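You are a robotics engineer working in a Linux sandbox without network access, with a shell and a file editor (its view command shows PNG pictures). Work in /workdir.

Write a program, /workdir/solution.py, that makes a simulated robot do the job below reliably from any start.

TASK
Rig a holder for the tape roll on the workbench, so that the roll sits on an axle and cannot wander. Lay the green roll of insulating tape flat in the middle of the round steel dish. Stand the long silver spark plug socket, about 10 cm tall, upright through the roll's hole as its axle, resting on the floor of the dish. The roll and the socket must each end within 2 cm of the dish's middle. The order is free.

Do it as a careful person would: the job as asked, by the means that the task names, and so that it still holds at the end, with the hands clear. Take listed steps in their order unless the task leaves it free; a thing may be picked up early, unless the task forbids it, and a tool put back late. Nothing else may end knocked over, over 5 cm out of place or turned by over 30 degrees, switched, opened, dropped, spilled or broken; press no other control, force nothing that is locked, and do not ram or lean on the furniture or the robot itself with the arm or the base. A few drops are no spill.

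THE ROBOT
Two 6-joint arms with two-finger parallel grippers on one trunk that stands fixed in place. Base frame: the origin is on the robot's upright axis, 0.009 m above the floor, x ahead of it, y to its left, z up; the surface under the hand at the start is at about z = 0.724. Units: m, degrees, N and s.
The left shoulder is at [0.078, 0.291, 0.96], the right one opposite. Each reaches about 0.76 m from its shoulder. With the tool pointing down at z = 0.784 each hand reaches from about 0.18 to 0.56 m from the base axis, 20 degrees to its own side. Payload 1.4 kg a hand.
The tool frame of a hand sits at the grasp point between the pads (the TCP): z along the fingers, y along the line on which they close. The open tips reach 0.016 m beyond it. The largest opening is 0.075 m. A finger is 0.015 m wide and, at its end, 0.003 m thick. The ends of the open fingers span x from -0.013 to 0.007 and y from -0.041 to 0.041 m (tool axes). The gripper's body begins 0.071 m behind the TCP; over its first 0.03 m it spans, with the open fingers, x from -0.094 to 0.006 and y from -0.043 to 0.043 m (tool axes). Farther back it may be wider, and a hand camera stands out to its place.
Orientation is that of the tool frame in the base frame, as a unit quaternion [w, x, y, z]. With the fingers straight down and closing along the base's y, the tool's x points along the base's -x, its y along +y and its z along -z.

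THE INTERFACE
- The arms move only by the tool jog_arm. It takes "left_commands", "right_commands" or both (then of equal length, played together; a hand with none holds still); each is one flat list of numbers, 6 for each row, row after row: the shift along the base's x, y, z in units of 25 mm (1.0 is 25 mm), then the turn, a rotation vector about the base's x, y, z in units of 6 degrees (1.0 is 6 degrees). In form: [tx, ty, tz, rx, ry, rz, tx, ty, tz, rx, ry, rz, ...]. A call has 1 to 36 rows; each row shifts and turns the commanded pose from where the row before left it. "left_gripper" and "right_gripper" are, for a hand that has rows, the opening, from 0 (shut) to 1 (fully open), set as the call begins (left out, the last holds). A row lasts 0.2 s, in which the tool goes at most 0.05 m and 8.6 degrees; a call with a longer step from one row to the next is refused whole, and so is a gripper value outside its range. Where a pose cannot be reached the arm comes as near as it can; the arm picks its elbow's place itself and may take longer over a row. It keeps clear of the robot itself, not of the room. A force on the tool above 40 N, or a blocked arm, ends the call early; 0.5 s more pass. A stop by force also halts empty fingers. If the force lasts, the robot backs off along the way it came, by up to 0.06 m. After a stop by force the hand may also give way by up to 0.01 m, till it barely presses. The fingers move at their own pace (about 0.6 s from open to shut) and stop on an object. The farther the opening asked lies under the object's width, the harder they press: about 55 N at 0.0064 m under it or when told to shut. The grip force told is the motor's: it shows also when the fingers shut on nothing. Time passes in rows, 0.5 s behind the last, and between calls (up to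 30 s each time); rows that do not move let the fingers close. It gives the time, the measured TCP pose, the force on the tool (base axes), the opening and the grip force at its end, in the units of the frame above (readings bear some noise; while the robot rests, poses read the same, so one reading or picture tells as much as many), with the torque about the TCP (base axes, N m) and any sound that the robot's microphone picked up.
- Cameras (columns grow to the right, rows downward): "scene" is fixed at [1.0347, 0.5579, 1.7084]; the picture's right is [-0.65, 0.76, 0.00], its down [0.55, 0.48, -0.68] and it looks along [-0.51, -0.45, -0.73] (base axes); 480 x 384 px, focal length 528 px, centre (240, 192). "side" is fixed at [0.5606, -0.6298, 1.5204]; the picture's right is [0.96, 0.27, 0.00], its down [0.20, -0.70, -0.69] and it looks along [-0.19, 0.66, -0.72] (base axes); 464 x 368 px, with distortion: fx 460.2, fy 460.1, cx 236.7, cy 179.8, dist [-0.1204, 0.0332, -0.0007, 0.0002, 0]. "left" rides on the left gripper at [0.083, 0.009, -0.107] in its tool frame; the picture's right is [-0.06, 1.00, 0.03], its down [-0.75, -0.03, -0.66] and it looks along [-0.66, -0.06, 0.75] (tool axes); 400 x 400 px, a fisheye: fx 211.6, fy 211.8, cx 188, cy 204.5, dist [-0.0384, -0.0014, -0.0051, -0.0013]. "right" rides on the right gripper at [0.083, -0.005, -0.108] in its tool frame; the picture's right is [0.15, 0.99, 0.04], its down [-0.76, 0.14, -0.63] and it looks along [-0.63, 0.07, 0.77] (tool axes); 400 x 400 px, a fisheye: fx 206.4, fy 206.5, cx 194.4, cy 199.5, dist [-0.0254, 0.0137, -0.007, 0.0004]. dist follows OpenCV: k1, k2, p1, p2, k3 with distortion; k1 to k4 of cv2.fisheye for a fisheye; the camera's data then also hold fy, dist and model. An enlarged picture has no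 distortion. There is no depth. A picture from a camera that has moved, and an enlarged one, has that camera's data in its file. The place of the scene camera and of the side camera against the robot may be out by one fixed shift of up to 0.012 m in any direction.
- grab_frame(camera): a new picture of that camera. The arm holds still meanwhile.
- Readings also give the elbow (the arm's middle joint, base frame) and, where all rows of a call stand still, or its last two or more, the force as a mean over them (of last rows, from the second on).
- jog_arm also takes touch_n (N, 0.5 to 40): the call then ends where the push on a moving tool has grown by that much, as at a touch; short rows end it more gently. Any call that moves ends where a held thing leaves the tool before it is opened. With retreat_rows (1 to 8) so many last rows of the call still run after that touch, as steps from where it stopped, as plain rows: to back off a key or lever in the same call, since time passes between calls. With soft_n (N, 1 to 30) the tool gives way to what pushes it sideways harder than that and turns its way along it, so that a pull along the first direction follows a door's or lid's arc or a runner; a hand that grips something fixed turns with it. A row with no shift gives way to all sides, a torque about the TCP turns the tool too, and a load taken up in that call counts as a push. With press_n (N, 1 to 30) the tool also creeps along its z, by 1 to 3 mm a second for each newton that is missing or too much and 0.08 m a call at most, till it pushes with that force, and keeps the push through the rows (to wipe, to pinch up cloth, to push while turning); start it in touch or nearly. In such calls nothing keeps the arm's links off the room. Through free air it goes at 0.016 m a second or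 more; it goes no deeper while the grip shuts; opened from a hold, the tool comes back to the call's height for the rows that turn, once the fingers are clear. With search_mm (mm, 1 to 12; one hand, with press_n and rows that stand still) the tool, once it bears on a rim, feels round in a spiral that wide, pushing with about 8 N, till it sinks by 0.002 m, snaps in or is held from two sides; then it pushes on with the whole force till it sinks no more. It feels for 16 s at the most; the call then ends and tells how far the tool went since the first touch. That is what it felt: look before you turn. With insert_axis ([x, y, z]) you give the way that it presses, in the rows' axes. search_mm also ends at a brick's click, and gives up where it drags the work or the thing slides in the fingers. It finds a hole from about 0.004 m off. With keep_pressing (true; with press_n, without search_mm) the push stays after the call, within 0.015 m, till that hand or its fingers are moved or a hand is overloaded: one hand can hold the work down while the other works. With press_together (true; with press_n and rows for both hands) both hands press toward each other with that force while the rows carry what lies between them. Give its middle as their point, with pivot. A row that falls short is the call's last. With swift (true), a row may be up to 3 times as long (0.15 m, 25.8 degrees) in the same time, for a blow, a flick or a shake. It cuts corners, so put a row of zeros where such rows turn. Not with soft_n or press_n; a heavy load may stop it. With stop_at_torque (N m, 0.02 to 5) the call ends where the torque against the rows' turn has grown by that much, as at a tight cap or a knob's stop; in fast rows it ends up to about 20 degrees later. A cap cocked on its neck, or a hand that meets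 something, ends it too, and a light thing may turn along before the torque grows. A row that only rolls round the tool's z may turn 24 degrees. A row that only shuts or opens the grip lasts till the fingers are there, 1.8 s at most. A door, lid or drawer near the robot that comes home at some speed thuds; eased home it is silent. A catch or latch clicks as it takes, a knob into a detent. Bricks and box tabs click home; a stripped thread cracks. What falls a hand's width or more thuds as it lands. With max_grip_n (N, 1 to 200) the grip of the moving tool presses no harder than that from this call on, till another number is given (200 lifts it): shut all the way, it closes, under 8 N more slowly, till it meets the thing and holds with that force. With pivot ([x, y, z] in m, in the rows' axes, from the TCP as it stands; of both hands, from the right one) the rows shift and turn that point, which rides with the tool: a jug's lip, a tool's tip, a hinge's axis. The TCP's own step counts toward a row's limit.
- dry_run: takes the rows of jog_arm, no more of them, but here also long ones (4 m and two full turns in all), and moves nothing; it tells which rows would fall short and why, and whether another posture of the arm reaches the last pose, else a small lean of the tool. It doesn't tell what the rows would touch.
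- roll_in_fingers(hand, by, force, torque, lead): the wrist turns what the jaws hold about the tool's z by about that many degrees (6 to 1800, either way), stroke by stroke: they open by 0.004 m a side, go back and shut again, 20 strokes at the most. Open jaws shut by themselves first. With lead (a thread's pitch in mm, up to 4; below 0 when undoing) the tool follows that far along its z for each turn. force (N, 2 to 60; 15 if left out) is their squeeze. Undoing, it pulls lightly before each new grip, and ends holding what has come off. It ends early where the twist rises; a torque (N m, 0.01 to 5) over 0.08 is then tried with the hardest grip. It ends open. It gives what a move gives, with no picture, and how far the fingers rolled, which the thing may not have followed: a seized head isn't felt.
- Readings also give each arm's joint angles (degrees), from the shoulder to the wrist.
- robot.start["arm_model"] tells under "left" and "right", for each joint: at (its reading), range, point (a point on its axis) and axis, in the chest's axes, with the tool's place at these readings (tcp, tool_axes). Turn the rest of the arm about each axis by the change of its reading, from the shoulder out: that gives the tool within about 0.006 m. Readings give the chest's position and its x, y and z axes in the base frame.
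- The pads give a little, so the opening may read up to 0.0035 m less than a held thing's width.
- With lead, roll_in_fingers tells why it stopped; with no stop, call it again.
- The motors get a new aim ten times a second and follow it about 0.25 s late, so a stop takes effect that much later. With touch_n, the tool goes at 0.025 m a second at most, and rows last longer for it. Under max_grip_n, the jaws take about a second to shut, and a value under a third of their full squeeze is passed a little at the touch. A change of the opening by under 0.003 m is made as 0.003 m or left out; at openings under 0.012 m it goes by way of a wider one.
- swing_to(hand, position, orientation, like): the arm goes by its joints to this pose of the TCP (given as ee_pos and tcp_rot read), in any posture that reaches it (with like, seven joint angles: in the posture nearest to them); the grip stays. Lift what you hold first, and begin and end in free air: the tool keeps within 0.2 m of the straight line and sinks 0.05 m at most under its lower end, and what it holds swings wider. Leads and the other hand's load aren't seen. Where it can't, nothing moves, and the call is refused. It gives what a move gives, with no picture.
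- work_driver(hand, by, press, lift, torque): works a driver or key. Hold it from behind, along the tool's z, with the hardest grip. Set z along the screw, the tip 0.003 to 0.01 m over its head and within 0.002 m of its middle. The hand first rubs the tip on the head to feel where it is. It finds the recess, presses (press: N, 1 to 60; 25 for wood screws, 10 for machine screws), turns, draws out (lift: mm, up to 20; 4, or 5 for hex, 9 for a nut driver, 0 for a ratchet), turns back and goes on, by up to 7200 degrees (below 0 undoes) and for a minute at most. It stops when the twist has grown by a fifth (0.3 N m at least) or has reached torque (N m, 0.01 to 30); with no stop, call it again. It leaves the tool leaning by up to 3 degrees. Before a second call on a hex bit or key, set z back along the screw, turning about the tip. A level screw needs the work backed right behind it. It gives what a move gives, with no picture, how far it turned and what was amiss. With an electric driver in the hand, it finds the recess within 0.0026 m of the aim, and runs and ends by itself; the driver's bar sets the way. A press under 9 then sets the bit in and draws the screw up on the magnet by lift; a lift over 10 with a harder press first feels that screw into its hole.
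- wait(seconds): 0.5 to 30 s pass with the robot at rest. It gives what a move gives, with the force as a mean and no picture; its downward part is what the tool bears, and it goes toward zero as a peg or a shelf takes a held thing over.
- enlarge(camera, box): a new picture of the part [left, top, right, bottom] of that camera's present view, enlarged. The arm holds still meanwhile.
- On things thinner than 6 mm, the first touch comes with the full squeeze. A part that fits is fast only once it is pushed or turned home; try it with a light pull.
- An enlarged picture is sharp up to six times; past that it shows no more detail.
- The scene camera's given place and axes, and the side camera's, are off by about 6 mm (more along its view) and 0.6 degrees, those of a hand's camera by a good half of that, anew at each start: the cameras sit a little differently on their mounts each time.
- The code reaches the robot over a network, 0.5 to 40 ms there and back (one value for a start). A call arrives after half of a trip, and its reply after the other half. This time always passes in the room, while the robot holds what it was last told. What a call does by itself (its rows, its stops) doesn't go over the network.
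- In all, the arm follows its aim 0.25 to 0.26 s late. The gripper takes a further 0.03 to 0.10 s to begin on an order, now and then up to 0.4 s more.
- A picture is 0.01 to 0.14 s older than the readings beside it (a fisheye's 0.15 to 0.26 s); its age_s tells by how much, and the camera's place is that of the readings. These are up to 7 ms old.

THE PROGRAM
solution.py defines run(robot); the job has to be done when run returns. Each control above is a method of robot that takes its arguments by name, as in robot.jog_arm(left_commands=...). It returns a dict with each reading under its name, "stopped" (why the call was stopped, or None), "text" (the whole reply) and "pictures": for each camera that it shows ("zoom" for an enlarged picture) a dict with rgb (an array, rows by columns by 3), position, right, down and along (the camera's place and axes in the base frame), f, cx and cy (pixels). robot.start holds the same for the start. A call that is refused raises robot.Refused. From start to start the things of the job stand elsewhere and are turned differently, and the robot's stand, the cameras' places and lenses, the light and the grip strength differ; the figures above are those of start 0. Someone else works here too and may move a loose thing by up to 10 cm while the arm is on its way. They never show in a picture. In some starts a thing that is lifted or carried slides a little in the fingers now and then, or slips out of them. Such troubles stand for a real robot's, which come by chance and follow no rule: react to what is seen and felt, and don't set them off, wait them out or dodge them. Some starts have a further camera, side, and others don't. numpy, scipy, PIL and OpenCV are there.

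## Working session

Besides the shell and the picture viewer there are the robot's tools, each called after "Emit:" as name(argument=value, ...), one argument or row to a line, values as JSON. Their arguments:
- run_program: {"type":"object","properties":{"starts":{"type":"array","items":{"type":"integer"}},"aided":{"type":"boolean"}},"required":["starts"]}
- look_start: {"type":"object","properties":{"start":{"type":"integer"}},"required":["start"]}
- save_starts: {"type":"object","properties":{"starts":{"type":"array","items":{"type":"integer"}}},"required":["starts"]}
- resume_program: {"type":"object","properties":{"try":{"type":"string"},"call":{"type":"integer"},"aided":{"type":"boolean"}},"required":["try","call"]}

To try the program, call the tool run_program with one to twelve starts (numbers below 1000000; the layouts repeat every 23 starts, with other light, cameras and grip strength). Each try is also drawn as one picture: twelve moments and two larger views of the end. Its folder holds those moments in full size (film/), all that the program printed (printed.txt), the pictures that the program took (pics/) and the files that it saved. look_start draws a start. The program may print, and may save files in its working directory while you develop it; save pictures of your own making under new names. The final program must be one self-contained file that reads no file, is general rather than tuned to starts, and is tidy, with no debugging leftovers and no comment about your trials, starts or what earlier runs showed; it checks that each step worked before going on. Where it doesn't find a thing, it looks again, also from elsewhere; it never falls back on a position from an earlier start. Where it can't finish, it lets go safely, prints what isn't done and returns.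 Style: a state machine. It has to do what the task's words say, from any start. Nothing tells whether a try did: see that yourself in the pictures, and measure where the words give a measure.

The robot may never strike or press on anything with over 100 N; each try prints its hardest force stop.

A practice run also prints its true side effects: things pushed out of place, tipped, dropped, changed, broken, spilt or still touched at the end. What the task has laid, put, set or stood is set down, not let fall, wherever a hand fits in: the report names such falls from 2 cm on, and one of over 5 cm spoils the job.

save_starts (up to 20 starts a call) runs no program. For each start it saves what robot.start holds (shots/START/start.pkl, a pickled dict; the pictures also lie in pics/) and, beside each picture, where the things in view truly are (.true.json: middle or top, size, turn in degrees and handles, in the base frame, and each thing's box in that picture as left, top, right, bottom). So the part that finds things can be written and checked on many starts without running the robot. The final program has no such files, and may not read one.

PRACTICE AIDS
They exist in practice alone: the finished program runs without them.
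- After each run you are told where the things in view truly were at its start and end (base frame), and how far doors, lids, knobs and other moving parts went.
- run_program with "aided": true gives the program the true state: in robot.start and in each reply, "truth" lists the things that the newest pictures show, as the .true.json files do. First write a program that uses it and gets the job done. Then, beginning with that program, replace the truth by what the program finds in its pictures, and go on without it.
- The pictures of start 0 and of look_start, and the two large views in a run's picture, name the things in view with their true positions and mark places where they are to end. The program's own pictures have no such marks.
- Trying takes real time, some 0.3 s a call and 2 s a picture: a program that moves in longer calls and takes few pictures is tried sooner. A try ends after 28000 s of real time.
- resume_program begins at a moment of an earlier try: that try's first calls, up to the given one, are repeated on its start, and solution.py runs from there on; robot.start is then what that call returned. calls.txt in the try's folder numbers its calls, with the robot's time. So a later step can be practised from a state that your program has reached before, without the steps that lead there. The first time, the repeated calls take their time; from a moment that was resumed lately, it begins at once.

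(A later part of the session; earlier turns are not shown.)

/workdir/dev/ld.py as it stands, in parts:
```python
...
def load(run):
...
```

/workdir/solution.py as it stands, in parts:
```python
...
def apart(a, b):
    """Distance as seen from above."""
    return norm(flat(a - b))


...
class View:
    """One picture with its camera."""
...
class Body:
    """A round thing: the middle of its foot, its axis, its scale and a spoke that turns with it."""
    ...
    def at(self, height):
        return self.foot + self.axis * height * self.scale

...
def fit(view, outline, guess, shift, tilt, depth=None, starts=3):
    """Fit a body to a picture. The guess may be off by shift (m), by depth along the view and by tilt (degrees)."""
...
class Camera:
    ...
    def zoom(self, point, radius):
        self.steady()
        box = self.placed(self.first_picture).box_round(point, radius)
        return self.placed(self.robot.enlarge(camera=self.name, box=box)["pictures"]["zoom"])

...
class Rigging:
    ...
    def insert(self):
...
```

Emit:
run_program(
  starts=[110032,909835,878970,75098,975986,913266,319844,39774,608841,90698,856691,128351],
)

```text
start 110032: the program ran to its end; ended at 107 s after 136 calls; force stops 0; side effects: none; picture: runs/063_start110032/film.png
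truly, at the start (base frame, m): insulating tape middle [0.474, -0.107, 0.733], turned 21.0 degrees; steel parts dish middle [0.619, 0.069, 0.744], turned 29.0 degrees; spark plug socket middle [0.344, -0.024, 0.77], turned -142.0 degrees; ratchet middle [0.262, -0.4, 0.739], turned -139.0 degrees; socket middle [0.399, -0.437, 0.737], turned -102.0 degrees; extension bar middle [0.317, -0.494, 0.733], turned -170.0 degrees
truly, at the end (base frame, m): insulating tape middle [0.625, 0.067, 0.746], turned -5.0 degrees; steel parts dish middle [0.619, 0.069, 0.744], turned 29.0 degrees; spark plug socket middle [0.624, 0.069, 0.783], turned -116.0 degrees; extension bar middle [0.317, -0.494, 0.733], turned -170.0 degrees; ratchet middle [0.262, -0.4, 0.739], turned -139.0 degrees; socket middle [0.399, -0.437, 0.737], turned -102.0 degrees; new spark plug middle [0.185, -0.639, 0.735], turned -33.0 degrees; spark plug carton middle [0.19, -0.633, 0.732], turned -123.0 degrees; funnel middle [0.308, -0.717, 0.786], turned -117.0 degrees; wire brush middle [0.081, -0.614, 0.742], turned -135.0 degrees; spare jack stand release lever middle [0.217, -0.823, 0.892], turned to -0.0 degrees (shut 0.0, open 48.0); new air filter middle [0.145, -0.744, 0.733], turned -106.0 degrees; motor oil bottle middle [0.403, -0.803, 0.831], turned -139.0 degrees; spare jack stand post middle [0.232, -0.86, 0.918], slid to -0.0 (shut 0.0, open 0.127); spare jack stand middle [0.233, -0.861, 0.842], turned -126.0 degrees
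truly, parts that move: spare jack stand release lever turns from 0 (shut) to 48 (open) degrees: -0 at the start, -0 to -0 on the way, -0 at the end; spare jack stand post slides from 0 (shut) to 127 (open) mm: -0 at the start, -0 to -0 on the way, -0 at the end
PICK: the tape roll is not where it was
Done: the roll lies in the middle of the dish and the socket stands through it.

start 909835: the program ran to its end; ended at 101 s after 114 calls; force stops 0; side effects: none; picture: runs/063_start909835/film.png
truly, at the start (base frame, m): insulating tape middle [0.533, -0.176, 0.717], turned -145.0 degrees; steel parts dish middle [0.713, 0.066, 0.728], turned -94.0 degrees; spark plug socket middle [0.567, 0.029, 0.753], turned -10.0 degrees; ratchet middle [0.355, -0.395, 0.724], turned -132.0 degrees; new spark plug middle [0.283, -0.579, 0.72], turned -47.0 degrees; spark plug carton middle [0.289, -0.573, 0.717], turned -137.0 degrees; wire brush middle [0.163, -0.592, 0.729], turned -138.0 degrees; extension bar middle [0.428, -0.519, 0.717], turned -162.0 degrees; socket middle [0.453, -0.422, 0.722], turned -104.0 degrees; funnel middle [0.377, -0.702, 0.766], turned -130.0 degrees; spare jack stand release lever middle [0.296, -0.813, 0.872], turned to -0.0 degrees (shut 0.0, open 48.0); lid middle [0.505, -0.743, 0.91], turned -101.0 degrees; spare jack stand post middle [0.311, -0.849, 0.897], slid to -0.0 (shut 0.0, open 0.123); new air filter middle [0.222, -0.751, 0.718], turned -106.0 degrees; motor oil bottle middle [0.505, -0.743, 0.813], turned -101.0 degrees; spare jack stand middle [0.312, -0.85, 0.823], turned -125.0 degrees
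truly, at the end (base frame, m): insulating tape middle [0.716, 0.065, 0.73], turned -126.0 degrees; steel parts dish middle [0.713, 0.066, 0.728], turned -94.0 degrees; spark plug socket middle [0.716, 0.063, 0.766], turned -22.0 degrees; new spark plug middle [0.283, -0.579, 0.72], turned -47.0 degrees; ratchet middle [0.355, -0.395, 0.724], turned -132.0 degrees; spark plug carton middle [0.289, -0.573, 0.717], turned -137.0 degrees; wire brush middle [0.163, -0.592, 0.729], turned -138.0 degrees; extension bar middle [0.428, -0.519, 0.717], turned -162.0 degrees; socket middle [0.453, -0.422, 0.722], turned -104.0 degrees; funnel middle [0.377, -0.702, 0.766], turned -130.0 degrees; spare jack stand release lever middle [0.296, -0.813, 0.872], turned to -0.0 degrees (shut 0.0, open 48.0); lid middle [0.505, -0.743, 0.91], turned -101.0 degrees; new air filter middle [0.222, -0.751, 0.718], turned -106.0 degrees; spare jack stand post middle [0.311, -0.849, 0.897], slid to -0.0 (shut 0.0, open 0.123); motor oil bottle middle [0.505, -0.743, 0.813], turned -101.0 degrees; spare jack stand middle [0.312, -0.85, 0.823], turned -125.0 degrees
truly, parts that move: spare jack stand release lever turns from 0 (shut) to 48 (open) degrees: -0 at the start, -0 to -0 on the way, -0 at the end; spare jack stand post slides from 0 (shut) to 123 (open) mm: -0 at the start, -0 to -0 on the way, -0 at the end
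Done: the roll lies in the middle of the dish and the socket stands through it.

start 878970: the program ran to its end; ended at 170 s after 201 calls; force stops 0; side effects: none; picture: runs/063_start878970/film.png
truly, at the start (base frame, m): insulating tape middle [0.378, -0.043, 0.743], turned 127.0 degrees; steel parts dish middle [0.665, 0.316, 0.754], turned 61.0 degrees; spark plug socket middle [0.475, 0.215, 0.78], turned -84.0 degrees; ratchet middle [0.306, -0.31, 0.75], turned -97.0 degrees; extension bar middle [0.392, -0.378, 0.743], turned -117.0 degrees; new spark plug middle [0.28, -0.544, 0.746], turned 10.0 degrees; funnel middle [0.435, -0.526, 0.796], turned -95.0 degrees; spark plug carton middle [0.278, -0.536, 0.743], turned -80.0 degrees; socket middle [0.459, -0.28, 0.747], turned -123.0 degrees; wire brush middle [0.172, -0.538, 0.753], turned -124.0 degrees; new air filter middle [0.228, -0.608, 0.743], turned -134.0 degrees; spare jack stand release lever middle [0.318, -0.7, 0.904], turned to -0.0 degrees (shut 0.0, open 48.0); lid middle [0.502, -0.638, 0.943], turned -136.0 degrees; motor oil bottle middle [0.502, -0.638, 0.842], turned -136.0 degrees; spare jack stand post middle [0.336, -0.736, 0.929], slid to -0.0 (shut 0.0, open 0.128); spare jack stand middle [0.337, -0.737, 0.853], turned -120.0 degrees
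truly, at the end (base frame, m): insulating tape middle [0.668, 0.316, 0.757], turned -165.0 degrees; steel parts dish middle [0.665, 0.316, 0.754], turned 61.0 degrees; spark plug socket middle [0.666, 0.315, 0.794], turned -48.0 degrees; spare jack stand release lever middle [0.318, -0.7, 0.904], turned to -0.0 degrees (shut 0.0, open 48.0); new spark plug middle [0.28, -0.544, 0.746], turned 10.0 degrees; spark plug carton middle [0.278, -0.536, 0.743], turned -80.0 degrees; wire brush middle [0.172, -0.538, 0.753], turned -124.0 degrees; spare jack stand post middle [0.336, -0.736, 0.929], slid to -0.0 (shut 0.0, open 0.128); funnel middle [0.435, -0.526, 0.796], turned -95.0 degrees; new air filter middle [0.228, -0.608, 0.743], turned -134.0 degrees; ratchet middle [0.306, -0.31, 0.75], turned -97.0 degrees; lid middle [0.502, -0.638, 0.943], turned -136.0 degrees; extension bar middle [0.392, -0.378, 0.743], turned -117.0 degrees; spare jack stand middle [0.337, -0.737, 0.853], turned -120.0 degrees; motor oil bottle middle [0.502, -0.638, 0.842], turned -136.0 degrees; socket middle [0.459, -0.28, 0.747], turned -123.0 degrees
truly, parts that move: spare jack stand release lever turns from 0 (shut) to 48 (open) degrees: -0 at the start, -0 to -0 on the way, -0 at the end; spare jack stand post slides from 0 (shut) to 128 (open) mm: -0 at the start, -0 to -0 on the way, -0 at the end
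PICK: stopped in row 6 (left hand): the held thing left the tool; the commanded pose is now the measured one
PICK: stopped in row 5 (left hand): the held thing left the tool; the commanded pose is now the measured one
PICK: stopped in row 5 (left hand): the held thing left the tool; the commanded pose is now the measured one
Done: the roll lies in the middle of the dish and the socket stands through it.

start 75098: the program ran to its end; ended at 86 s after 108 calls; force stops 0; side effects: none; picture: runs/063_start75098/film.png
truly, at the start (base frame, m): insulating tape middle [0.556, -0.096, 0.788], turned 155.0 degrees; steel parts dish middle [0.613, 0.173, 0.8], turned -61.0 degrees; spark plug socket middle [0.478, 0.038, 0.828], turned 19.0 degrees; extension bar middle [0.297, -0.473, 0.787], turned -132.0 degrees; ratchet middle [0.237, -0.363, 0.796], turned -121.0 degrees; socket middle [0.38, -0.375, 0.792], turned -127.0 degrees; funnel middle [0.347, -0.645, 0.841], turned -117.0 degrees; new spark plug middle [0.152, -0.604, 0.791], turned -25.0 degrees; spark plug carton middle [0.155, -0.596, 0.788], turned -115.0 degrees; lid middle [0.457, -0.727, 1.001], turned -108.0 degrees; motor oil bottle middle [0.457, -0.727, 0.893], turned -108.0 degrees; new air filter middle [0.125, -0.696, 0.788], turned -137.0 degrees; wire brush middle [0.068, -0.619, 0.799], turned -127.0 degrees; spare jack stand post middle [0.234, -0.837, 0.986], slid to -0.0 (shut 0.0, open 0.137); spare jack stand middle [0.235, -0.838, 0.905], turned -123.0 degrees
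truly, at the end (base frame, m): insulating tape middle [0.617, 0.173, 0.802], turned 175.0 degrees; steel parts dish middle [0.613, 0.173, 0.8], turned -61.0 degrees; spark plug socket middle [0.619, 0.173, 0.842], turned 49.0 degrees; extension bar middle [0.297, -0.473, 0.787], turned -132.0 degrees; ratchet middle [0.237, -0.363, 0.796], turned -121.0 degrees; funnel middle [0.347, -0.645, 0.841], turned -117.0 degrees; socket middle [0.38, -0.375, 0.792], turned -127.0 degrees; new spark plug middle [0.152, -0.604, 0.791], turned -25.0 degrees; spark plug carton middle [0.155, -0.596, 0.788], turned -115.0 degrees; lid middle [0.457, -0.727, 1.001], turned -108.0 degrees; spare jack stand release lever middle [0.216, -0.798, 0.959], turned to -0.0 degrees (shut 0.0, open 48.0); motor oil bottle middle [0.457, -0.727, 0.893], turned -108.0 degrees; new air filter middle [0.125, -0.696, 0.788], turned -137.0 degrees; spare jack stand post middle [0.234, -0.837, 0.986], slid to -0.0 (shut 0.0, open 0.137); wire brush middle [0.068, -0.619, 0.799], turned -127.0 degrees; spare jack stand middle [0.235, -0.838, 0.905], turned -123.0 degrees
truly, parts that move: spare jack stand post slides from 0 (shut) to 137 (open) mm: -0 at the start, -0 to -0 on the way, -0 at the end; spare jack stand release lever turns from 0 (shut) to 48 (open) degrees: -0 at the start, -0 to -0 on the way, -0 at the end
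Done: the roll lies in the middle of the dish and the socket stands through it.

start 975986: the program ran to its end; ended at 100 s after 111 calls; force stops 0; side effects: none; picture: runs/063_start975986/film.png
truly, at the start (base frame, m): insulating tape middle [0.536, -0.149, 0.813], turned 122.0 degrees; steel parts dish middle [0.456, 0.184, 0.825], turned -171.0 degrees; spark plug socket middle [0.517, -0.036, 0.854], turned 37.0 degrees; socket middle [0.705, -0.407, 0.818], turned -134.0 degrees; ratchet middle [0.581, -0.536, 0.82], turned -95.0 degrees; extension bar middle [0.704, -0.561, 0.813], turned -82.0 degrees
truly, at the end (base frame, m): insulating tape middle [0.457, 0.185, 0.828], turned 156.0 degrees; steel parts dish middle [0.456, 0.184, 0.825], turned -171.0 degrees; spark plug socket middle [0.46, 0.184, 0.869], turned 44.0 degrees; ratchet middle [0.581, -0.536, 0.82], turned -95.0 degrees
Done: the roll lies in the middle of the dish and the socket stands through it.

start 913266: the program ran to its end; ended at 107 s after 135 calls; force stops 0; side effects: none; picture: runs/063_start913266/film.png
truly, at the start (base frame, m): insulating tape middle [0.369, -0.039, 0.79], turned 84.0 degrees; steel parts dish middle [0.57, 0.074, 0.802], turned -131.0 degrees; spark plug socket middle [0.428, 0.064, 0.83], turned 107.0 degrees; ratchet middle [0.285, -0.349, 0.798], turned -153.0 degrees; socket middle [0.41, -0.368, 0.795], turned -101.0 degrees; extension bar middle [0.285, -0.445, 0.79], turned -137.0 degrees
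truly, at the end (base frame, m): insulating tape middle [0.572, 0.072, 0.805], turned 88.0 degrees; steel parts dish middle [0.57, 0.074, 0.802], turned -131.0 degrees; spark plug socket middle [0.571, 0.074, 0.845], turned 122.0 degrees; extension bar middle [0.285, -0.445, 0.79], turned -137.0 degrees; ratchet middle [0.285, -0.349, 0.798], turned -153.0 degrees; new spark plug middle [0.183, -0.572, 0.793], turned -81.0 degrees; spark plug carton middle [0.191, -0.57, 0.789], turned -171.0 degrees; socket middle [0.41, -0.368, 0.795], turned -101.0 degrees; funnel middle [0.287, -0.685, 0.847], turned -98.0 degrees; wire brush middle [0.093, -0.548, 0.802], turned -142.0 degrees; spare jack stand release lever middle [0.218, -0.784, 0.962], turned to -0.0 degrees (shut 0.0, open 48.0); spare jack stand post middle [0.233, -0.823, 0.99], slid to -0.0 (shut 0.0, open 0.137); new air filter middle [0.078, -0.66, 0.791], turned -138.0 degrees; motor oil bottle middle [0.416, -0.778, 0.896], turned 160.0 degrees; spare jack stand middle [0.234, -0.824, 0.908], turned -126.0 degrees
truly, parts that move: spare jack stand post slides from 0 (shut) to 137 (open) mm: -0 at the start, -0 to -0 on the way, -0 at the end; spare jack stand release lever turns from 0 (shut) to 48 (open) degrees: -0 at the start, -0 to -0 on the way, -0 at the end
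PICK: the tape roll is not where it was
Done: the roll lies in the middle of the dish and the socket stands through it.

start 319844: the program ran to its end; ended at 144 s after 157 calls; force stops 0; side effects: none; picture: runs/063_start319844/film.png
truly, at the start (base frame, m): insulating tape middle [0.46, -0.049, 0.812], turned 61.0 degrees; steel parts dish middle [0.661, -0.013, 0.824], turned -80.0 degrees; spark plug socket middle [0.431, 0.038, 0.853], turned 148.0 degrees; ratchet middle [0.569, -0.532, 0.82], turned -108.0 degrees; socket middle [0.673, -0.455, 0.817], turned -129.0 degrees; plastic tub middle [0.769, -0.251, 0.849], turned -53.0 degrees; extension bar middle [0.683, -0.581, 0.812], turned -113.0 degrees
truly, at the end (base frame, m): insulating tape middle [0.658, -0.01, 0.827], turned 5.0 degrees; steel parts dish middle [0.661, -0.013, 0.824], turned -80.0 degrees; spark plug socket middle [0.658, -0.009, 0.868], turned 144.0 degrees; ratchet middle [0.569, -0.532, 0.82], turned -108.0 degrees; socket middle [0.673, -0.455, 0.817], turned -129.0 degrees
truly, parts that move: jack stand release lever turns from 0 (shut) to 48 (open) degrees: -0 at the start, -0 to -0 on the way, -0 at the end; jack stand post slides from 0 (shut) to 140 (open) mm: 27.6 at the start, 27.6 to 27.6 on the way, 27.6 at the end
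PICK: stopped in row 8 (right hand): the held thing left the tool; the commanded pose is now the measured one
Done: the roll lies in the middle of the dish and the socket stands through it.

start 39774: the program ran to its end; ended at 110 s after 131 calls; force stops 0; side effects: none; picture: runs/063_start39774/film.png
truly, at the start (base frame, m): insulating tape middle [0.426, -0.753, 0.794], turned 139.0 degrees; steel parts dish middle [0.634, -0.35, 0.806], turned 138.0 degrees; spark plug socket middle [0.335, -0.578, 0.834], turned 117.0 degrees
truly, at the end (base frame, m): insulating tape middle [0.637, -0.348, 0.808], turned 142.0 degrees; steel parts dish middle [0.634, -0.35, 0.806], turned 138.0 degrees; spark plug socket middle [0.637, -0.349, 0.849], turned 174.0 degrees
truly, parts that move: jack stand release lever turns from 0 (shut) to 48 (open) degrees: -0 at the start, -0 to -0 on the way, -0 at the end; jack stand post slides from 0 (shut) to 138 (open) mm: 27.1 at the start, 27.1 to 27.1 on the way, 27.1 at the end
PICK: the tape roll is not where it was
Done: the roll lies in the middle of the dish and the socket stands through it.

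start 608841: the program ran to its end; ended at 84 s after 109 calls; force stops 0; side effects: none; picture: runs/063_start608841/film.png
truly, at the start (base frame, m): insulating tape middle [0.503, 0.251, 0.802], turned -163.0 degrees; steel parts dish middle [0.519, 0.466, 0.814], turned 100.0 degrees; spark plug socket middle [0.402, 0.373, 0.842], turned 38.0 degrees; new spark plug middle [0.528, -0.343, 0.805], turned -36.0 degrees; spark plug carton middle [0.533, -0.336, 0.802], turned -126.0 degrees; wire brush middle [0.493, -0.412, 0.811], turned -86.0 degrees; ratchet middle [0.468, -0.086, 0.809], turned -98.0 degrees; new air filter middle [0.588, -0.432, 0.802], turned -96.0 degrees; extension bar middle [0.573, -0.136, 0.801], turned -76.0 degrees; funnel middle [0.691, -0.254, 0.86], turned -116.0 degrees; socket middle [0.557, -0.013, 0.806], turned -50.0 degrees; spare jack stand release lever middle [0.726, -0.451, 0.976], turned to -0.0 degrees (shut 0.0, open 48.0); spare jack stand middle [0.767, -0.469, 0.921], turned -82.0 degrees; spare jack stand post middle [0.765, -0.469, 1.004], slid to -0.0 (shut 0.0, open 0.139)
truly, at the end (base frame, m): insulating tape middle [0.522, 0.468, 0.816], turned -153.0 degrees; steel parts dish middle [0.519, 0.466, 0.814], turned 100.0 degrees; spark plug socket middle [0.519, 0.467, 0.857], turned 40.0 degrees; wire brush middle [0.493, -0.412, 0.811], turned -86.0 degrees; new spark plug middle [0.528, -0.343, 0.805], turned -36.0 degrees; spark plug carton middle [0.533, -0.336, 0.802], turned -126.0 degrees; new air filter middle [0.588, -0.432, 0.802], turned -96.0 degrees
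truly, parts that move: spare jack stand release lever turns from 0 (shut) to 48 (open) degrees: -0 at the start, -0 to -0 on the way, -0 at the end; spare jack stand post slides from 0 (shut) to 139 (open) mm: -0 at the start, -0 to -0 on the way, -0 at the end
Done: the roll lies in the middle of the dish and the socket stands through it.

start 90698: the program ran to its end; ended at 125 s after 138 calls; force stops 0; side effects: none; picture: runs/063_start90698/film.png
truly, at the start (base frame, m): insulating tape middle [0.391, -0.116, 0.788], turned 135.0 degrees; steel parts dish middle [0.686, 0.07, 0.8], turned 177.0 degrees; spark plug socket middle [0.475, 0.048, 0.828], turned -102.0 degrees; socket middle [0.397, -0.469, 0.793], turned -176.0 degrees; ratchet middle [0.314, -0.452, 0.794], turned -92.0 degrees
truly, at the end (base frame, m): insulating tape middle [0.689, 0.072, 0.802], turned 145.0 degrees; steel parts dish middle [0.686, 0.07, 0.8], turned 177.0 degrees; spark plug socket middle [0.685, 0.073, 0.842], turned -80.0 degrees; ratchet middle [0.314, -0.452, 0.794], turned -92.0 degrees; socket middle [0.397, -0.469, 0.793], turned -176.0 degrees; extension bar middle [0.222, -0.599, 0.788], turned 176.0 degrees; new spark plug middle [0.151, -0.677, 0.791], turned -84.0 degrees; spark plug carton middle [0.159, -0.676, 0.787], turned -174.0 degrees; funnel middle [0.253, -0.784, 0.84], turned -97.0 degrees; lid middle [0.372, -0.857, 1.0], turned -147.0 degrees; wire brush middle [0.048, -0.69, 0.798], turned -135.0 degrees; motor oil bottle middle [0.372, -0.857, 0.893], turned -147.0 degrees; new air filter middle [0.093, -0.773, 0.788], turned -145.0 degrees; spare jack stand release lever middle [0.168, -0.887, 0.958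], turned to -0.0 degrees (shut 0.0, open 48.0)
truly, parts that move: spare jack stand release lever turns from 0 (shut) to 48 (open) degrees: -0 at the start, -0 to -0 on the way, -0 at the end
PICK: stopped in row 6 (left hand): the held thing left the tool; the commanded pose is now the measured one
Done: the roll lies in the middle of the dish and the socket stands through it.

start 856691: the program ran to its end; ended at 105 s after 118 calls; force stops 0; side effects: none; picture: runs/063_start856691/film.png
truly, at the start (base frame, m): insulating tape middle [0.703, -0.047, 0.807], turned 46.0 degrees; steel parts dish middle [0.564, 0.153, 0.819], turned 9.0 degrees; spark plug socket middle [0.412, 0.109, 0.848], turned -66.0 degrees; ratchet middle [0.629, -0.376, 0.813], turned -37.0 degrees; socket middle [0.732, -0.272, 0.812], turned -140.0 degrees; extension bar middle [0.761, -0.409, 0.807], turned -108.0 degrees
truly, at the end (base frame, m): insulating tape middle [0.564, 0.154, 0.822], turned 66.0 degrees; steel parts dish middle [0.564, 0.153, 0.819], turned 9.0 degrees; spark plug socket middle [0.565, 0.151, 0.863], turned -55.0 degrees
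Done: the roll lies in the middle of the dish and the socket stands through it.

start 128351: the program ran to its end; ended at 146 s after 156 calls; force stops 0; side effects: none; picture: runs/063_start128351/film.png
truly, at the start (base frame, m): insulating tape middle [0.283, 0.191, 0.719], turned -9.0 degrees; steel parts dish middle [0.528, 0.531, 0.729], turned -175.0 degrees; spark plug socket middle [0.254, 0.347, 0.755], turned -11.0 degrees; ratchet middle [0.369, -0.061, 0.726], turned -116.0 degrees; socket middle [0.485, 0.035, 0.723], turned -150.0 degrees; extension bar middle [0.5, -0.098, 0.718], turned -85.0 degrees; new spark plug middle [0.472, -0.273, 0.721], turned -5.0 degrees; spark plug carton middle [0.473, -0.265, 0.718], turned -95.0 degrees; funnel middle [0.601, -0.155, 0.765], turned -112.0 degrees
truly, at the end (base frame, m): insulating tape middle [0.526, 0.528, 0.732], turned -12.0 degrees; steel parts dish middle [0.528, 0.531, 0.729], turned -175.0 degrees; spark plug socket middle [0.529, 0.531, 0.768], turned -4.0 degrees; wire brush middle [0.38, -0.367, 0.728], turned -67.0 degrees; sponge middle [0.51, -0.705, 0.914]; new air filter middle [0.502, -0.38, 0.719], turned -121.0 degrees; spare jack stand release lever middle [0.614, -0.378, 0.874], turned to -0.0 degrees (shut 0.0, open 48.0); new spark plug middle [0.472, -0.273, 0.721], turned -5.0 degrees; spark plug carton middle [0.473, -0.265, 0.718], turned -95.0 degrees; spare jack stand post middle [0.648, -0.397, 0.9], slid to -0.0 (shut 0.0, open 0.125); spare jack stand middle [0.649, -0.396, 0.825], turned -85.0 degrees; socket middle [0.485, 0.035, 0.723], turned -150.0 degrees
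truly, parts that move: spare jack stand release lever turns from 0 (shut) to 48 (open) degrees: -0 at the start, -0 to -0 on the way, -0 at the end; spare jack stand post slides from 0 (shut) to 125 (open) mm: -0 at the start, -0 to -0 on the way, -0 at the end; jack stand release lever turns from 0 (shut) to 48 (open) degrees: -0 at the start, -0 to -0 on the way, -0 at the end; jack stand post slides from 0 (shut) to 125 (open) mm: 24.5 at the start, 24.5 to 24.5 on the way, 24.5 at the end
Done: the roll lies in the middle of the dish and the socket stands through it.
```

Emit:
run_program(
  starts=[152318,474848,697167,373742,729737,106300,602641,616235,718264,508390,790969],
)

```text
start 152318: the program ran to its end; ended at 90 s after 110 calls; force stops 0; side effects: none; picture: runs/064_start152318/film.png
truly, at the start (base frame, m): insulating tape middle [0.544, 0.054, 0.828], turned 16.0 degrees; steel parts dish middle [0.485, 0.489, 0.841], turned -85.0 degrees; spark plug socket middle [0.536, 0.271, 0.87], turned 122.0 degrees; ratchet middle [0.592, -0.172, 0.836], turned -132.0 degrees; new spark plug middle [0.689, -0.423, 0.831], turned -1.0 degrees; spark plug carton middle [0.689, -0.414, 0.828], turned -91.0 degrees; wire brush middle [0.604, -0.52, 0.838], turned -91.0 degrees; extension bar middle [0.754, -0.242, 0.828], turned -77.0 degrees; socket middle [0.716, -0.12, 0.833], turned -50.0 degrees; new air filter middle [0.699, -0.549, 0.846], turned -101.0 degrees; plastic tub middle [0.802, 0.276, 0.864], turned -131.0 degrees; funnel middle [0.808, -0.425, 0.888], turned -136.0 degrees
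truly, at the end (base frame, m): insulating tape middle [0.488, 0.491, 0.843], turned 68.0 degrees; steel parts dish middle [0.485, 0.489, 0.841], turned -85.0 degrees; spark plug socket middle [0.486, 0.492, 0.885], turned 148.0 degrees; wire brush middle [0.604, -0.52, 0.838], turned -91.0 degrees
Done: the roll lies in the middle of the dish and the socket stands through it.

start 474848: the program ran to its end; ended at 109 s after 128 calls; force stops 0; side effects: none; picture: runs/064_start474848/film.png
truly, at the start (base frame, m): insulating tape middle [0.491, 0.091, 0.708], turned 40.0 degrees; steel parts dish middle [0.684, 0.127, 0.719], turned 120.0 degrees; spark plug socket middle [0.559, 0.041, 0.743], turned 7.0 degrees; socket middle [0.456, -0.302, 0.712], turned -103.0 degrees; ratchet middle [0.402, -0.306, 0.715], turned -70.0 degrees
truly, at the end (base frame, m): insulating tape middle [0.686, 0.13, 0.721], turned 58.0 degrees; steel parts dish middle [0.684, 0.127, 0.719], turned 120.0 degrees; spark plug socket middle [0.683, 0.129, 0.756], turned 50.0 degrees; new spark plug middle [0.29, -0.511, 0.711], turned -33.0 degrees; wire brush middle [0.208, -0.498, 0.719], turned -113.0 degrees; spark plug carton middle [0.294, -0.505, 0.708], turned -123.0 degrees; spare jack stand release lever middle [0.333, -0.704, 0.86], turned to -0.0 degrees (shut 0.0, open 48.0); funnel middle [0.396, -0.6, 0.755], turned -158.0 degrees; new air filter middle [0.249, -0.629, 0.708], turned -145.0 degrees; extension bar middle [0.43, -0.449, 0.708], turned -171.0 degrees; lid middle [0.543, -0.595, 0.898], turned 179.0 degrees; spare jack stand middle [0.351, -0.739, 0.812], turned -120.0 degrees; ratchet middle [0.402, -0.306, 0.715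], turned -70.0 degrees; motor oil bottle middle [0.543, -0.595, 0.802], turned 179.0 degrees; socket middle [0.456, -0.302, 0.712], turned -103.0 degrees
truly, parts that move: spare jack stand post slides from 0 (shut) to 122 (open) mm: -0 at the start, -0 to -0 on the way, -0 at the end; spare jack stand release lever turns from 0 (shut) to 48 (open) degrees: -0 at the start, -0 to -0 on the way, -0 at the end
Done: the roll lies in the middle of the dish and the socket stands through it.

start 697167: the program ran to its end; ended at 102 s after 117 calls; force stops 0; side effects: none; picture: runs/064_start697167/film.png
truly, at the start (base frame, m): insulating tape middle [0.523, -0.206, 0.714], turned -142.0 degrees; steel parts dish middle [0.552, 0.167, 0.724], turned 87.0 degrees; spark plug socket middle [0.503, -0.017, 0.75], turned 154.0 degrees; extension bar middle [0.383, -0.507, 0.713], turned -177.0 degrees; lid middle [0.487, -0.693, 0.906], turned -132.0 degrees; funnel middle [0.425, -0.606, 0.762], turned -112.0 degrees; new spark plug middle [0.296, -0.622, 0.717], turned -34.0 degrees; ratchet middle [0.287, -0.396, 0.721], turned -159.0 degrees; spark plug carton middle [0.3, -0.615, 0.714], turned -124.0 degrees; socket middle [0.422, -0.365, 0.718], turned -158.0 degrees; motor oil bottle middle [0.487, -0.693, 0.809], turned -132.0 degrees; spare jack stand release lever middle [0.293, -0.773, 0.868], turned to -0.0 degrees (shut 0.0, open 48.0); wire brush middle [0.177, -0.576, 0.724], turned -119.0 degrees; spare jack stand post middle [0.31, -0.807, 0.892], slid to -0.0 (shut 0.0, open 0.123); spare jack stand middle [0.311, -0.808, 0.819], turned -120.0 degrees; new air filter middle [0.202, -0.709, 0.714], turned -114.0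 degrees
truly, at the end (base frame, m): insulating tape middle [0.555, 0.168, 0.727], turned -110.0 degrees; steel parts dish middle [0.552, 0.167, 0.724], turned 87.0 degrees; spark plug socket middle [0.555, 0.168, 0.763], turned 161.0 degrees; ratchet middle [0.287, -0.396, 0.721], turned -159.0 degrees; extension bar middle [0.383, -0.507, 0.713], turned -177.0 degrees; socket middle [0.422, -0.365, 0.718], turned -158.0 degrees; new spark plug middle [0.296, -0.622, 0.717], turned -34.0 degrees; spark plug carton middle [0.3, -0.615, 0.714], turned -124.0 degrees; funnel middle [0.425, -0.606, 0.762], turned -112.0 degrees; wire brush middle [0.177, -0.576, 0.724], turned -119.0 degrees; lid middle [0.487, -0.693, 0.906], turned -132.0 degrees; spare jack stand release lever middle [0.293, -0.773, 0.868], turned to -0.0 degrees (shut 0.0, open 48.0); motor oil bottle middle [0.487, -0.693, 0.809], turned -132.0 degrees; spare jack stand post middle [0.31, -0.807, 0.892], slid to -0.0 (shut 0.0, open 0.123); new air filter middle [0.202, -0.709, 0.714], turned -114.0 degrees; spare jack stand middle [0.311, -0.808, 0.819], turned -120.0 degrees
truly, parts that move: spare jack stand release lever turns from 0 (shut) to 48 (open) degrees: -0 at the start, -0 to -0 on the way, -0 at the end; spare jack stand post slides from 0 (shut) to 123 (open) mm: -0 at the start, -0 to -0 on the way, -0 at the end; red mower front right wheel turns from 0 (shut) to 360 (open) degrees: -0 at the start, -0 to -0 on the way, -0 at the end
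Done: the roll lies in the middle of the dish and the socket stands through it.

start 373742: the program ran to its end; ended at 120 s after 147 calls; force stops 0; side effects: none; picture: runs/064_start373742/film.png
truly, at the start (base frame, m): insulating tape middle [0.445, 0.197, 0.706], turned -161.0 degrees; steel parts dish middle [0.515, 0.591, 0.717], turned -109.0 degrees; spark plug socket middle [0.357, 0.343, 0.742], turned 49.0 degrees; ratchet middle [0.494, 0.015, 0.712], turned -122.0 degrees; socket middle [0.596, 0.061, 0.711], turned -34.0 degrees; extension bar middle [0.574, -0.043, 0.706], turned -141.0 degrees; wire brush middle [0.478, -0.273, 0.715], turned -105.0 degrees
truly, at the end (base frame, m): 
PICK: stopped in row 5 (left hand): the held thing left the tool; the commanded pose is now the measured one
Done: the roll lies in the middle of the dish and the socket stands through it.

start 729737: the program ran to its end; ended at 119 s after 138 calls; force stops 0; side effects: none; picture: runs/064_start729737/film.png
truly, at the start (base frame, m): insulating tape middle [0.502, -0.232, 0.752], turned -147.0 degrees; steel parts dish middle [0.517, 0.195, 0.763], turned -61.0 degrees; spark plug socket middle [0.38, 0.028, 0.789], turned 2.0 degrees; ratchet middle [0.525, -0.501, 0.758], turned -92.0 degrees; socket middle [0.634, -0.426, 0.756], turned -44.0 degrees; extension bar middle [0.639, -0.562, 0.751], turned -131.0 degrees; new spark plug middle [0.562, -0.722, 0.754], turned -19.0 degrees; spark plug carton middle [0.565, -0.714, 0.751], turned -109.0 degrees
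truly, at the end (base frame, m): insulating tape middle [0.517, 0.194, 0.765], turned -117.0 degrees; steel parts dish middle [0.517, 0.195, 0.763], turned -61.0 degrees; spark plug socket middle [0.518, 0.194, 0.802], turned 51.0 degrees; ratchet middle [0.525, -0.501, 0.758], turned -92.0 degrees; socket middle [0.634, -0.426, 0.756], turned -44.0 degrees; new spark plug middle [0.562, -0.722, 0.754], turned -19.0 degrees; spark plug carton middle [0.565, -0.714, 0.751], turned -109.0 degrees; extension bar middle [0.639, -0.562, 0.751], turned -131.0 degrees
truly, parts that move: jack stand release lever turns from 0 (shut) to 48 (open) degrees: -0 at the start, -0 to -0 on the way, -0 at the end; jack stand post slides from 0 (shut) to 127 (open) mm: 25.1 at the start, 25.1 to 25.1 on the way, 25.1 at the end
PICK: stopped in row 5 (left hand): the held thing left the tool; the commanded pose is now the measured one
Done: the roll lies in the middle of the dish and the socket stands through it.

start 106300: the program ran to its end; ended at 151 s after 156 calls; force stops 0; side effects: none; picture: runs/064_start106300/film.png
truly, at the start (base frame, m): insulating tape middle [0.52, -0.257, 0.727], turned -142.0 degrees; steel parts dish middle [0.727, 0.09, 0.738], turned 130.0 degrees; spark plug socket middle [0.572, 0.03, 0.763], turned 117.0 degrees; ratchet middle [0.347, -0.379, 0.733], turned -130.0 degrees; extension bar middle [0.376, -0.5, 0.727], turned -172.0 degrees; new spark plug middle [0.222, -0.63, 0.729], turned -32.0 degrees; spark plug carton middle [0.226, -0.623, 0.726], turned -122.0 degrees; funnel middle [0.366, -0.643, 0.776], turned -103.0 degrees; socket middle [0.445, -0.411, 0.731], turned -135.0 degrees; wire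 brush middle [0.154, -0.64, 0.736], turned -129.0 degrees; lid middle [0.41, -0.761, 0.92], turned -150.0 degrees; new air filter middle [0.202, -0.711, 0.727], turned 41.0 degrees; spare jack stand release lever middle [0.28, -0.808, 0.881], turned to -0.0 degrees (shut 0.0, open 48.0); motor oil bottle middle [0.41, -0.761, 0.822], turned -150.0 degrees; spare jack stand post middle [0.294, -0.844, 0.906], slid to -0.0 (shut 0.0, open 0.124); spare jack stand middle [0.295, -0.845, 0.833], turned -125.0 degrees
truly, at the end (base frame, m): insulating tape middle [0.73, 0.092, 0.74], turned -104.0 degrees; steel parts dish middle [0.727, 0.09, 0.738], turned 130.0 degrees; spark plug socket middle [0.729, 0.091, 0.776], turned 127.0 degrees; ratchet middle [0.347, -0.379, 0.733], turned -130.0 degrees; extension bar middle [0.376, -0.5, 0.727], turned -172.0 degrees; new spark plug middle [0.222, -0.63, 0.729], turned -32.0 degrees; funnel middle [0.366, -0.643, 0.776], turned -103.0 degrees; spark plug carton middle [0.226, -0.623, 0.726], turned -122.0 degrees; socket middle [0.445, -0.411, 0.731], turned -135.0 degrees; lid middle [0.41, -0.761, 0.92], turned -150.0 degrees; wire brush middle [0.154, -0.64, 0.736], turned -129.0 degrees; spare jack stand release lever middle [0.28, -0.808, 0.881], turned to -0.0 degrees (shut 0.0, open 48.0); new air filter middle [0.202, -0.711, 0.727], turned 41.0 degrees; motor oil bottle middle [0.41, -0.761, 0.822], turned -150.0 degrees; spare jack stand post middle [0.294, -0.844, 0.906], slid to -0.0 (shut 0.0, open 0.124); spare jack stand middle [0.295, -0.845, 0.833], turned -125.0 degrees
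truly, parts that move: spare jack stand release lever turns from 0 (shut) to 48 (open) degrees: -0 at the start, -0 to -0 on the way, -0 at the end; spare jack stand post slides from 0 (shut) to 124 (open) mm: -0 at the start, -0 to -0 on the way, -0 at the end; red mower front right wheel turns from 0 (shut) to 360 (open) degrees: -0 at the start, -0 to -0 on the way, -0 at the end
Done: the roll lies in the middle of the dish and the socket stands through it.

start 602641: the program ran to its end; ended at 198 s after 211 calls; force stops 0; side effects: none; picture: runs/064_start602641/film.png
truly, at the start (base frame, m): insulating tape middle [0.656, -0.102, 0.74], turned -167.0 degrees; steel parts dish middle [0.695, 0.172, 0.752], turned 93.0 degrees; spark plug socket middle [0.467, 0.03, 0.777], turned 85.0 degrees; ratchet middle [0.308, -0.355, 0.746], turned -130.0 degrees; extension bar middle [0.346, -0.448, 0.741], turned -127.0 degrees; socket middle [0.43, -0.362, 0.745], turned -111.0 degrees; new spark plug middle [0.192, -0.582, 0.743], turned -69.0 degrees; funnel middle [0.318, -0.631, 0.793], turned -152.0 degrees; spark plug carton middle [0.2, -0.579, 0.739], turned -159.0 degrees; spare jack stand release lever middle [0.248, -0.746, 0.899], turned to -0.0 degrees (shut 0.0, open 48.0); wire brush middle [0.107, -0.56, 0.752], turned -152.0 degrees; spare jack stand post middle [0.261, -0.783, 0.925], slid to -0.0 (shut 0.0, open 0.127); new air filter middle [0.165, -0.673, 0.741], turned -150.0 degrees; lid middle [0.492, -0.72, 0.938], turned -88.0 degrees; spare jack stand middle [0.262, -0.784, 0.849], turned -127.0 degrees; motor oil bottle middle [0.492, -0.72, 0.838], turned -88.0 degrees
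truly, at the end (base frame, m): insulating tape middle [0.696, 0.176, 0.754], turned -174.0 degrees; steel parts dish middle [0.695, 0.172, 0.752], turned 93.0 degrees; spark plug socket middle [0.694, 0.177, 0.791], turned 107.0 degrees; ratchet middle [0.308, -0.355, 0.746], turned -130.0 degrees; extension bar middle [0.346, -0.448, 0.741], turned -127.0 degrees; new spark plug middle [0.192, -0.582, 0.743], turned -69.0 degrees; spark plug carton middle [0.2, -0.579, 0.739], turned -159.0 degrees; funnel middle [0.318, -0.631, 0.793], turned -152.0 degrees; spare jack stand release lever middle [0.248, -0.746, 0.899], turned to -0.0 degrees (shut 0.0, open 48.0); socket middle [0.43, -0.362, 0.745], turned -111.0 degrees; wire brush middle [0.107, -0.56, 0.752], turned -152.0 degrees; spare jack stand post middle [0.261, -0.783, 0.925], slid to -0.0 (shut 0.0, open 0.127); new air filter middle [0.165, -0.673, 0.741], turned -150.0 degrees; lid middle [0.492, -0.72, 0.938], turned -88.0 degrees; spare jack stand middle [0.262, -0.784, 0.849], turned -127.0 degrees; motor oil bottle middle [0.492, -0.72, 0.838], turned -88.0 degrees
truly, parts that move: spare jack stand release lever turns from 0 (shut) to 48 (open) degrees: -0 at the start, -0 to -0 on the way, -0 at the end; spare jack stand post slides from 0 (shut) to 127 (open) mm: -0 at the start, -0 to -0 on the way, -0 at the end
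PICK: stopped in row 7 (left hand): the held thing left the tool; the commanded pose is now the measured one
PICK: stopped in row 6 (left hand): the held thing left the tool; the commanded pose is now the measured one
Done: the roll lies in the middle of the dish and the socket stands through it.

start 616235: the program ran to its end; ended at 169 s after 177 calls; force stops 0; side effects: none; picture: runs/064_start616235/film.png
truly, at the start (base frame, m): insulating tape middle [0.736, -0.28, 0.797], turned 141.0 degrees; steel parts dish middle [0.598, 0.136, 0.809], turned 88.0 degrees; spark plug socket middle [0.533, -0.179, 0.837], turned -91.0 degrees
truly, at the end (base frame, m): insulating tape middle [0.594, 0.137, 0.812], turned -179.0 degrees; steel parts dish middle [0.598, 0.136, 0.809], turned 88.0 degrees; spark plug socket middle [0.598, 0.135, 0.851], turned -76.0 degrees
PICK: the tape roll is not where it was
Done: the roll lies in the middle of the dish and the socket stands through it.

start 718264: the program ran to its end; ended at 94 s after 109 calls; force stops 0; side effects: none; picture: runs/064_start718264/film.png
truly, at the start (base frame, m): insulating tape middle [0.359, -0.02, 0.755], turned 152.0 degrees; steel parts dish middle [0.672, -0.014, 0.766], turned 72.0 degrees; spark plug socket middle [0.483, 0.084, 0.792], turned 78.0 degrees; ratchet middle [0.265, -0.306, 0.761], turned -147.0 degrees; socket middle [0.41, -0.319, 0.759], turned -173.0 degrees; extension bar middle [0.318, -0.407, 0.754], turned -128.0 degrees; new spark plug middle [0.182, -0.499, 0.758], turned -55.0 degrees; spark plug carton middle [0.189, -0.495, 0.754], turned -145.0 degrees
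truly, at the end (base frame, m): insulating tape middle [0.674, -0.015, 0.768], turned 124.0 degrees; steel parts dish middle [0.672, -0.014, 0.766], turned 72.0 degrees; spark plug socket middle [0.677, -0.014, 0.806], turned 60.0 degrees; ratchet middle [0.265, -0.306, 0.761], turned -147.0 degrees; socket middle [0.41, -0.319, 0.759], turned -173.0 degrees; extension bar middle [0.318, -0.407, 0.754], turned -128.0 degrees; new spark plug middle [0.182, -0.499, 0.758], turned -55.0 degrees; spark plug carton middle [0.189, -0.495, 0.754], turned -145.0 degrees
truly, parts that move: jack stand post slides from 0 (shut) to 129 (open) mm: 25.4 at the start, 25.4 to 25.4 on the way, 25.4 at the end; jack stand release lever turns from 0 (shut) to 48 (open) degrees: -0 at the start, -0 to -0 on the way, -0 at the end
Done: the roll lies in the middle of the dish and the socket stands through it.

start 508390: the program ran to its end; ended at 120 s after 135 calls; force stops 0; side effects: none; picture: runs/064_start508390/film.png
truly, at the start (base frame, m): insulating tape middle [0.288, 0.221, 0.788], turned -162.0 degrees; steel parts dish middle [0.525, 0.578, 0.799], turned 51.0 degrees; spark plug socket middle [0.291, 0.312, 0.827], turned 83.0 degrees; wire brush middle [0.477, -0.401, 0.797], turned -81.0 degrees; new spark plug middle [0.602, -0.277, 0.791], turned 5.0 degrees; spark plug carton middle [0.601, -0.268, 0.787], turned -85.0 degrees; new air filter middle [0.623, -0.391, 0.788], turned 70.0 degrees; extension bar middle [0.581, -0.16, 0.787], turned -132.0 degrees; funnel middle [0.735, -0.265, 0.842], turned -31.0 degrees; ratchet middle [0.549, -0.009, 0.794], turned -36.0 degrees; spare jack stand release lever middle [0.756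, -0.386, 0.957], turned to -0.0 degrees (shut 0.0, open 48.0); socket middle [0.571, 0.038, 0.792], turned -26.0 degrees; spare jack stand middle [0.797, -0.399, 0.904], turned -77.0 degrees; spare jack stand post middle [0.795, -0.4, 0.985], slid to -0.0 (shut 0.0, open 0.135)
truly, at the end (base frame, m): insulating tape middle [0.524, 0.581, 0.802], turned -15.0 degrees; steel parts dish middle [0.525, 0.578, 0.799], turned 51.0 degrees; spark plug socket middle [0.528, 0.58, 0.842], turned 31.0 degrees; wire brush middle [0.477, -0.401, 0.797], turned -81.0 degrees; new air filter middle [0.623, -0.391, 0.788], turned 70.0 degrees; new spark plug middle [0.602, -0.277, 0.791], turned 5.0 degrees; spark plug carton middle [0.601, -0.268, 0.787], turned -85.0 degrees
truly, parts that move: spare jack stand release lever turns from 0 (shut) to 48 (open) degrees: -0 at the start, -0 to -0 on the way, -0 at the end; spare jack stand post slides from 0 (shut) to 135 (open) mm: -0 at the start, -0 to -0 on the way, -0 at the end; jack stand release lever turns from 0 (shut) to 48 (open) degrees: -0 at the start, -0 to -0 on the way, -0 at the end; jack stand post slides from 0 (shut) to 135 (open) mm: 26.7 at the start, 26.7 to 26.7 on the way, 26.7 at the end
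PICK: the tape roll is not where it was
Done: the roll lies in the middle of the dish and the socket stands through it.

start 790969: the program ran to its end; ended at 93 s after 113 calls; force stops 0; side effects: none; picture: runs/064_start790969/film.png
truly, at the start (base frame, m): insulating tape middle [0.411, -0.159, 0.732], turned 154.0 degrees; steel parts dish middle [0.621, 0.133, 0.743], turned -145.0 degrees; spark plug socket middle [0.525, -0.018, 0.769], turned -73.0 degrees; socket middle [0.349, -0.402, 0.736], turned -130.0 degrees; ratchet middle [0.251, -0.381, 0.739], turned -103.0 degrees
truly, at the end (base frame, m): insulating tape middle [0.626, 0.135, 0.745], turned -178.0 degrees; steel parts dish middle [0.621, 0.133, 0.743], turned -145.0 degrees; spark plug socket middle [0.626, 0.135, 0.782], turned -56.0 degrees; extension bar middle [0.279, -0.525, 0.732], turned 174.0 degrees; ratchet middle [0.251, -0.381, 0.739], turned -103.0 degrees; socket middle [0.349, -0.402, 0.736], turned -130.0 degrees; funnel middle [0.225, -0.687, 0.779], turned -147.0 degrees; new spark plug middle [0.083, -0.545, 0.735], turned -107.0 degrees; spark plug carton middle [0.09, -0.547, 0.732], turned 163.0 degrees; lid middle [0.33, -0.799, 0.93], turned -95.0 degrees; spare jack stand release lever middle [0.127, -0.78, 0.891], turned to -0.0 degrees (shut 0.0, open 48.0); motor oil bottle middle [0.33, -0.799, 0.83], turned -95.0 degrees; new air filter middle [0.059, -0.672, 0.748], turned -146.0 degrees; spare jack stand post middle [0.137, -0.818, 0.917], slid to -0.0 (shut 0.0, open 0.127); wire brush middle [0.017, -0.593, 0.743], turned -136.0 degrees; spare jack stand middle [0.138, -0.819, 0.841], turned -132.0 degrees
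truly, parts that move: spare jack stand release lever turns from 0 (shut) to 48 (open) degrees: -0 at the start, -0 to -0 on the way, -0 at the end; spare jack stand post slides from 0 (shut) to 127 (open) mm: -0 at the start, -0 to -0 on the way, -0 at the end
Done: the roll lies in the middle of the dish and the socket stands through it.
```

```bash
cd /workdir && cmp solution.py dev/final_v5.py && cmp solution.py runs/064_start373742/solution.py && cmp solution.py runs/063_start110032/solution.py && echo same; python - <<'E'
import json,glob,numpy as np,sys,shutil
from PIL import Image
sys.path.insert(0,'dev')
import final_v5 as S
fs=sorted(glob.glob('runs/064_start373742/pics/*zoom.png'))[-3:]
def V(f):
    p=json.load(open(f[:-4]+'.json')); p['rgb']=np.array(Image.open(f).convert('RGB')); return S.View(p)
v=V(fs[0]); sc=0.697/0.787
d=S.fit(v,S.dish_outline,S.Body([0.515,0.591,0.697],S.UP,sc),0.012,0.7,0.002)
t=S.fit(v,S.tape_outline,S.Body(d.at(S.SEAT_H),S.UP,sc),0.008,0.7,0.002)
s=S.fit(V(fs[2]),S.socket_outline,S.Body(d.at(S.SEAT_H),S.UP,sc),0.008,0.7,0.002)
for n,b in (('dish',d),('roll',t),('socket',s)): print(n,b.foot.round(4),round(b.match,2),'off middle mm',round(1000*S.apart(b.foot,d.foot),1))
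shutil.copy(fs[0],'dev/t.png')
E
grep -c "left the tool" runs/06[34]_*/printed.txt | grep -v ':0'; grep -l "^Done" runs/06[34]_*/printed.txt | wc -l
```

```text
same
dish [0.5217 0.593  0.6972] 0.71 off middle mm 0.0
roll [0.5253 0.5957 0.7123] 0.72 off middle mm 4.5
socket [0.5276 0.5969 0.7128] 0.62 off middle mm 7.0
runs/063_start319844/printed.txt:1
runs/063_start878970/printed.txt:3
runs/063_start90698/printed.txt:1
runs/064_start373742/printed.txt:1
runs/064_start602641/printed.txt:2
runs/064_start729737/printed.txt:1
23
```

View /workdir/dev/t.png

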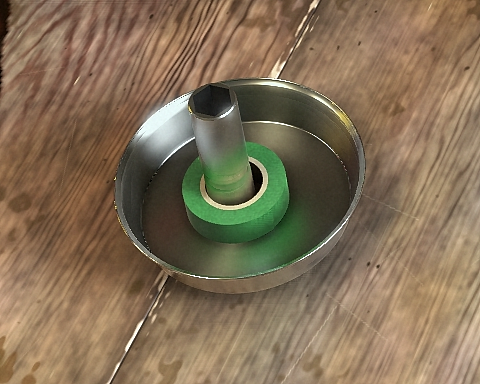

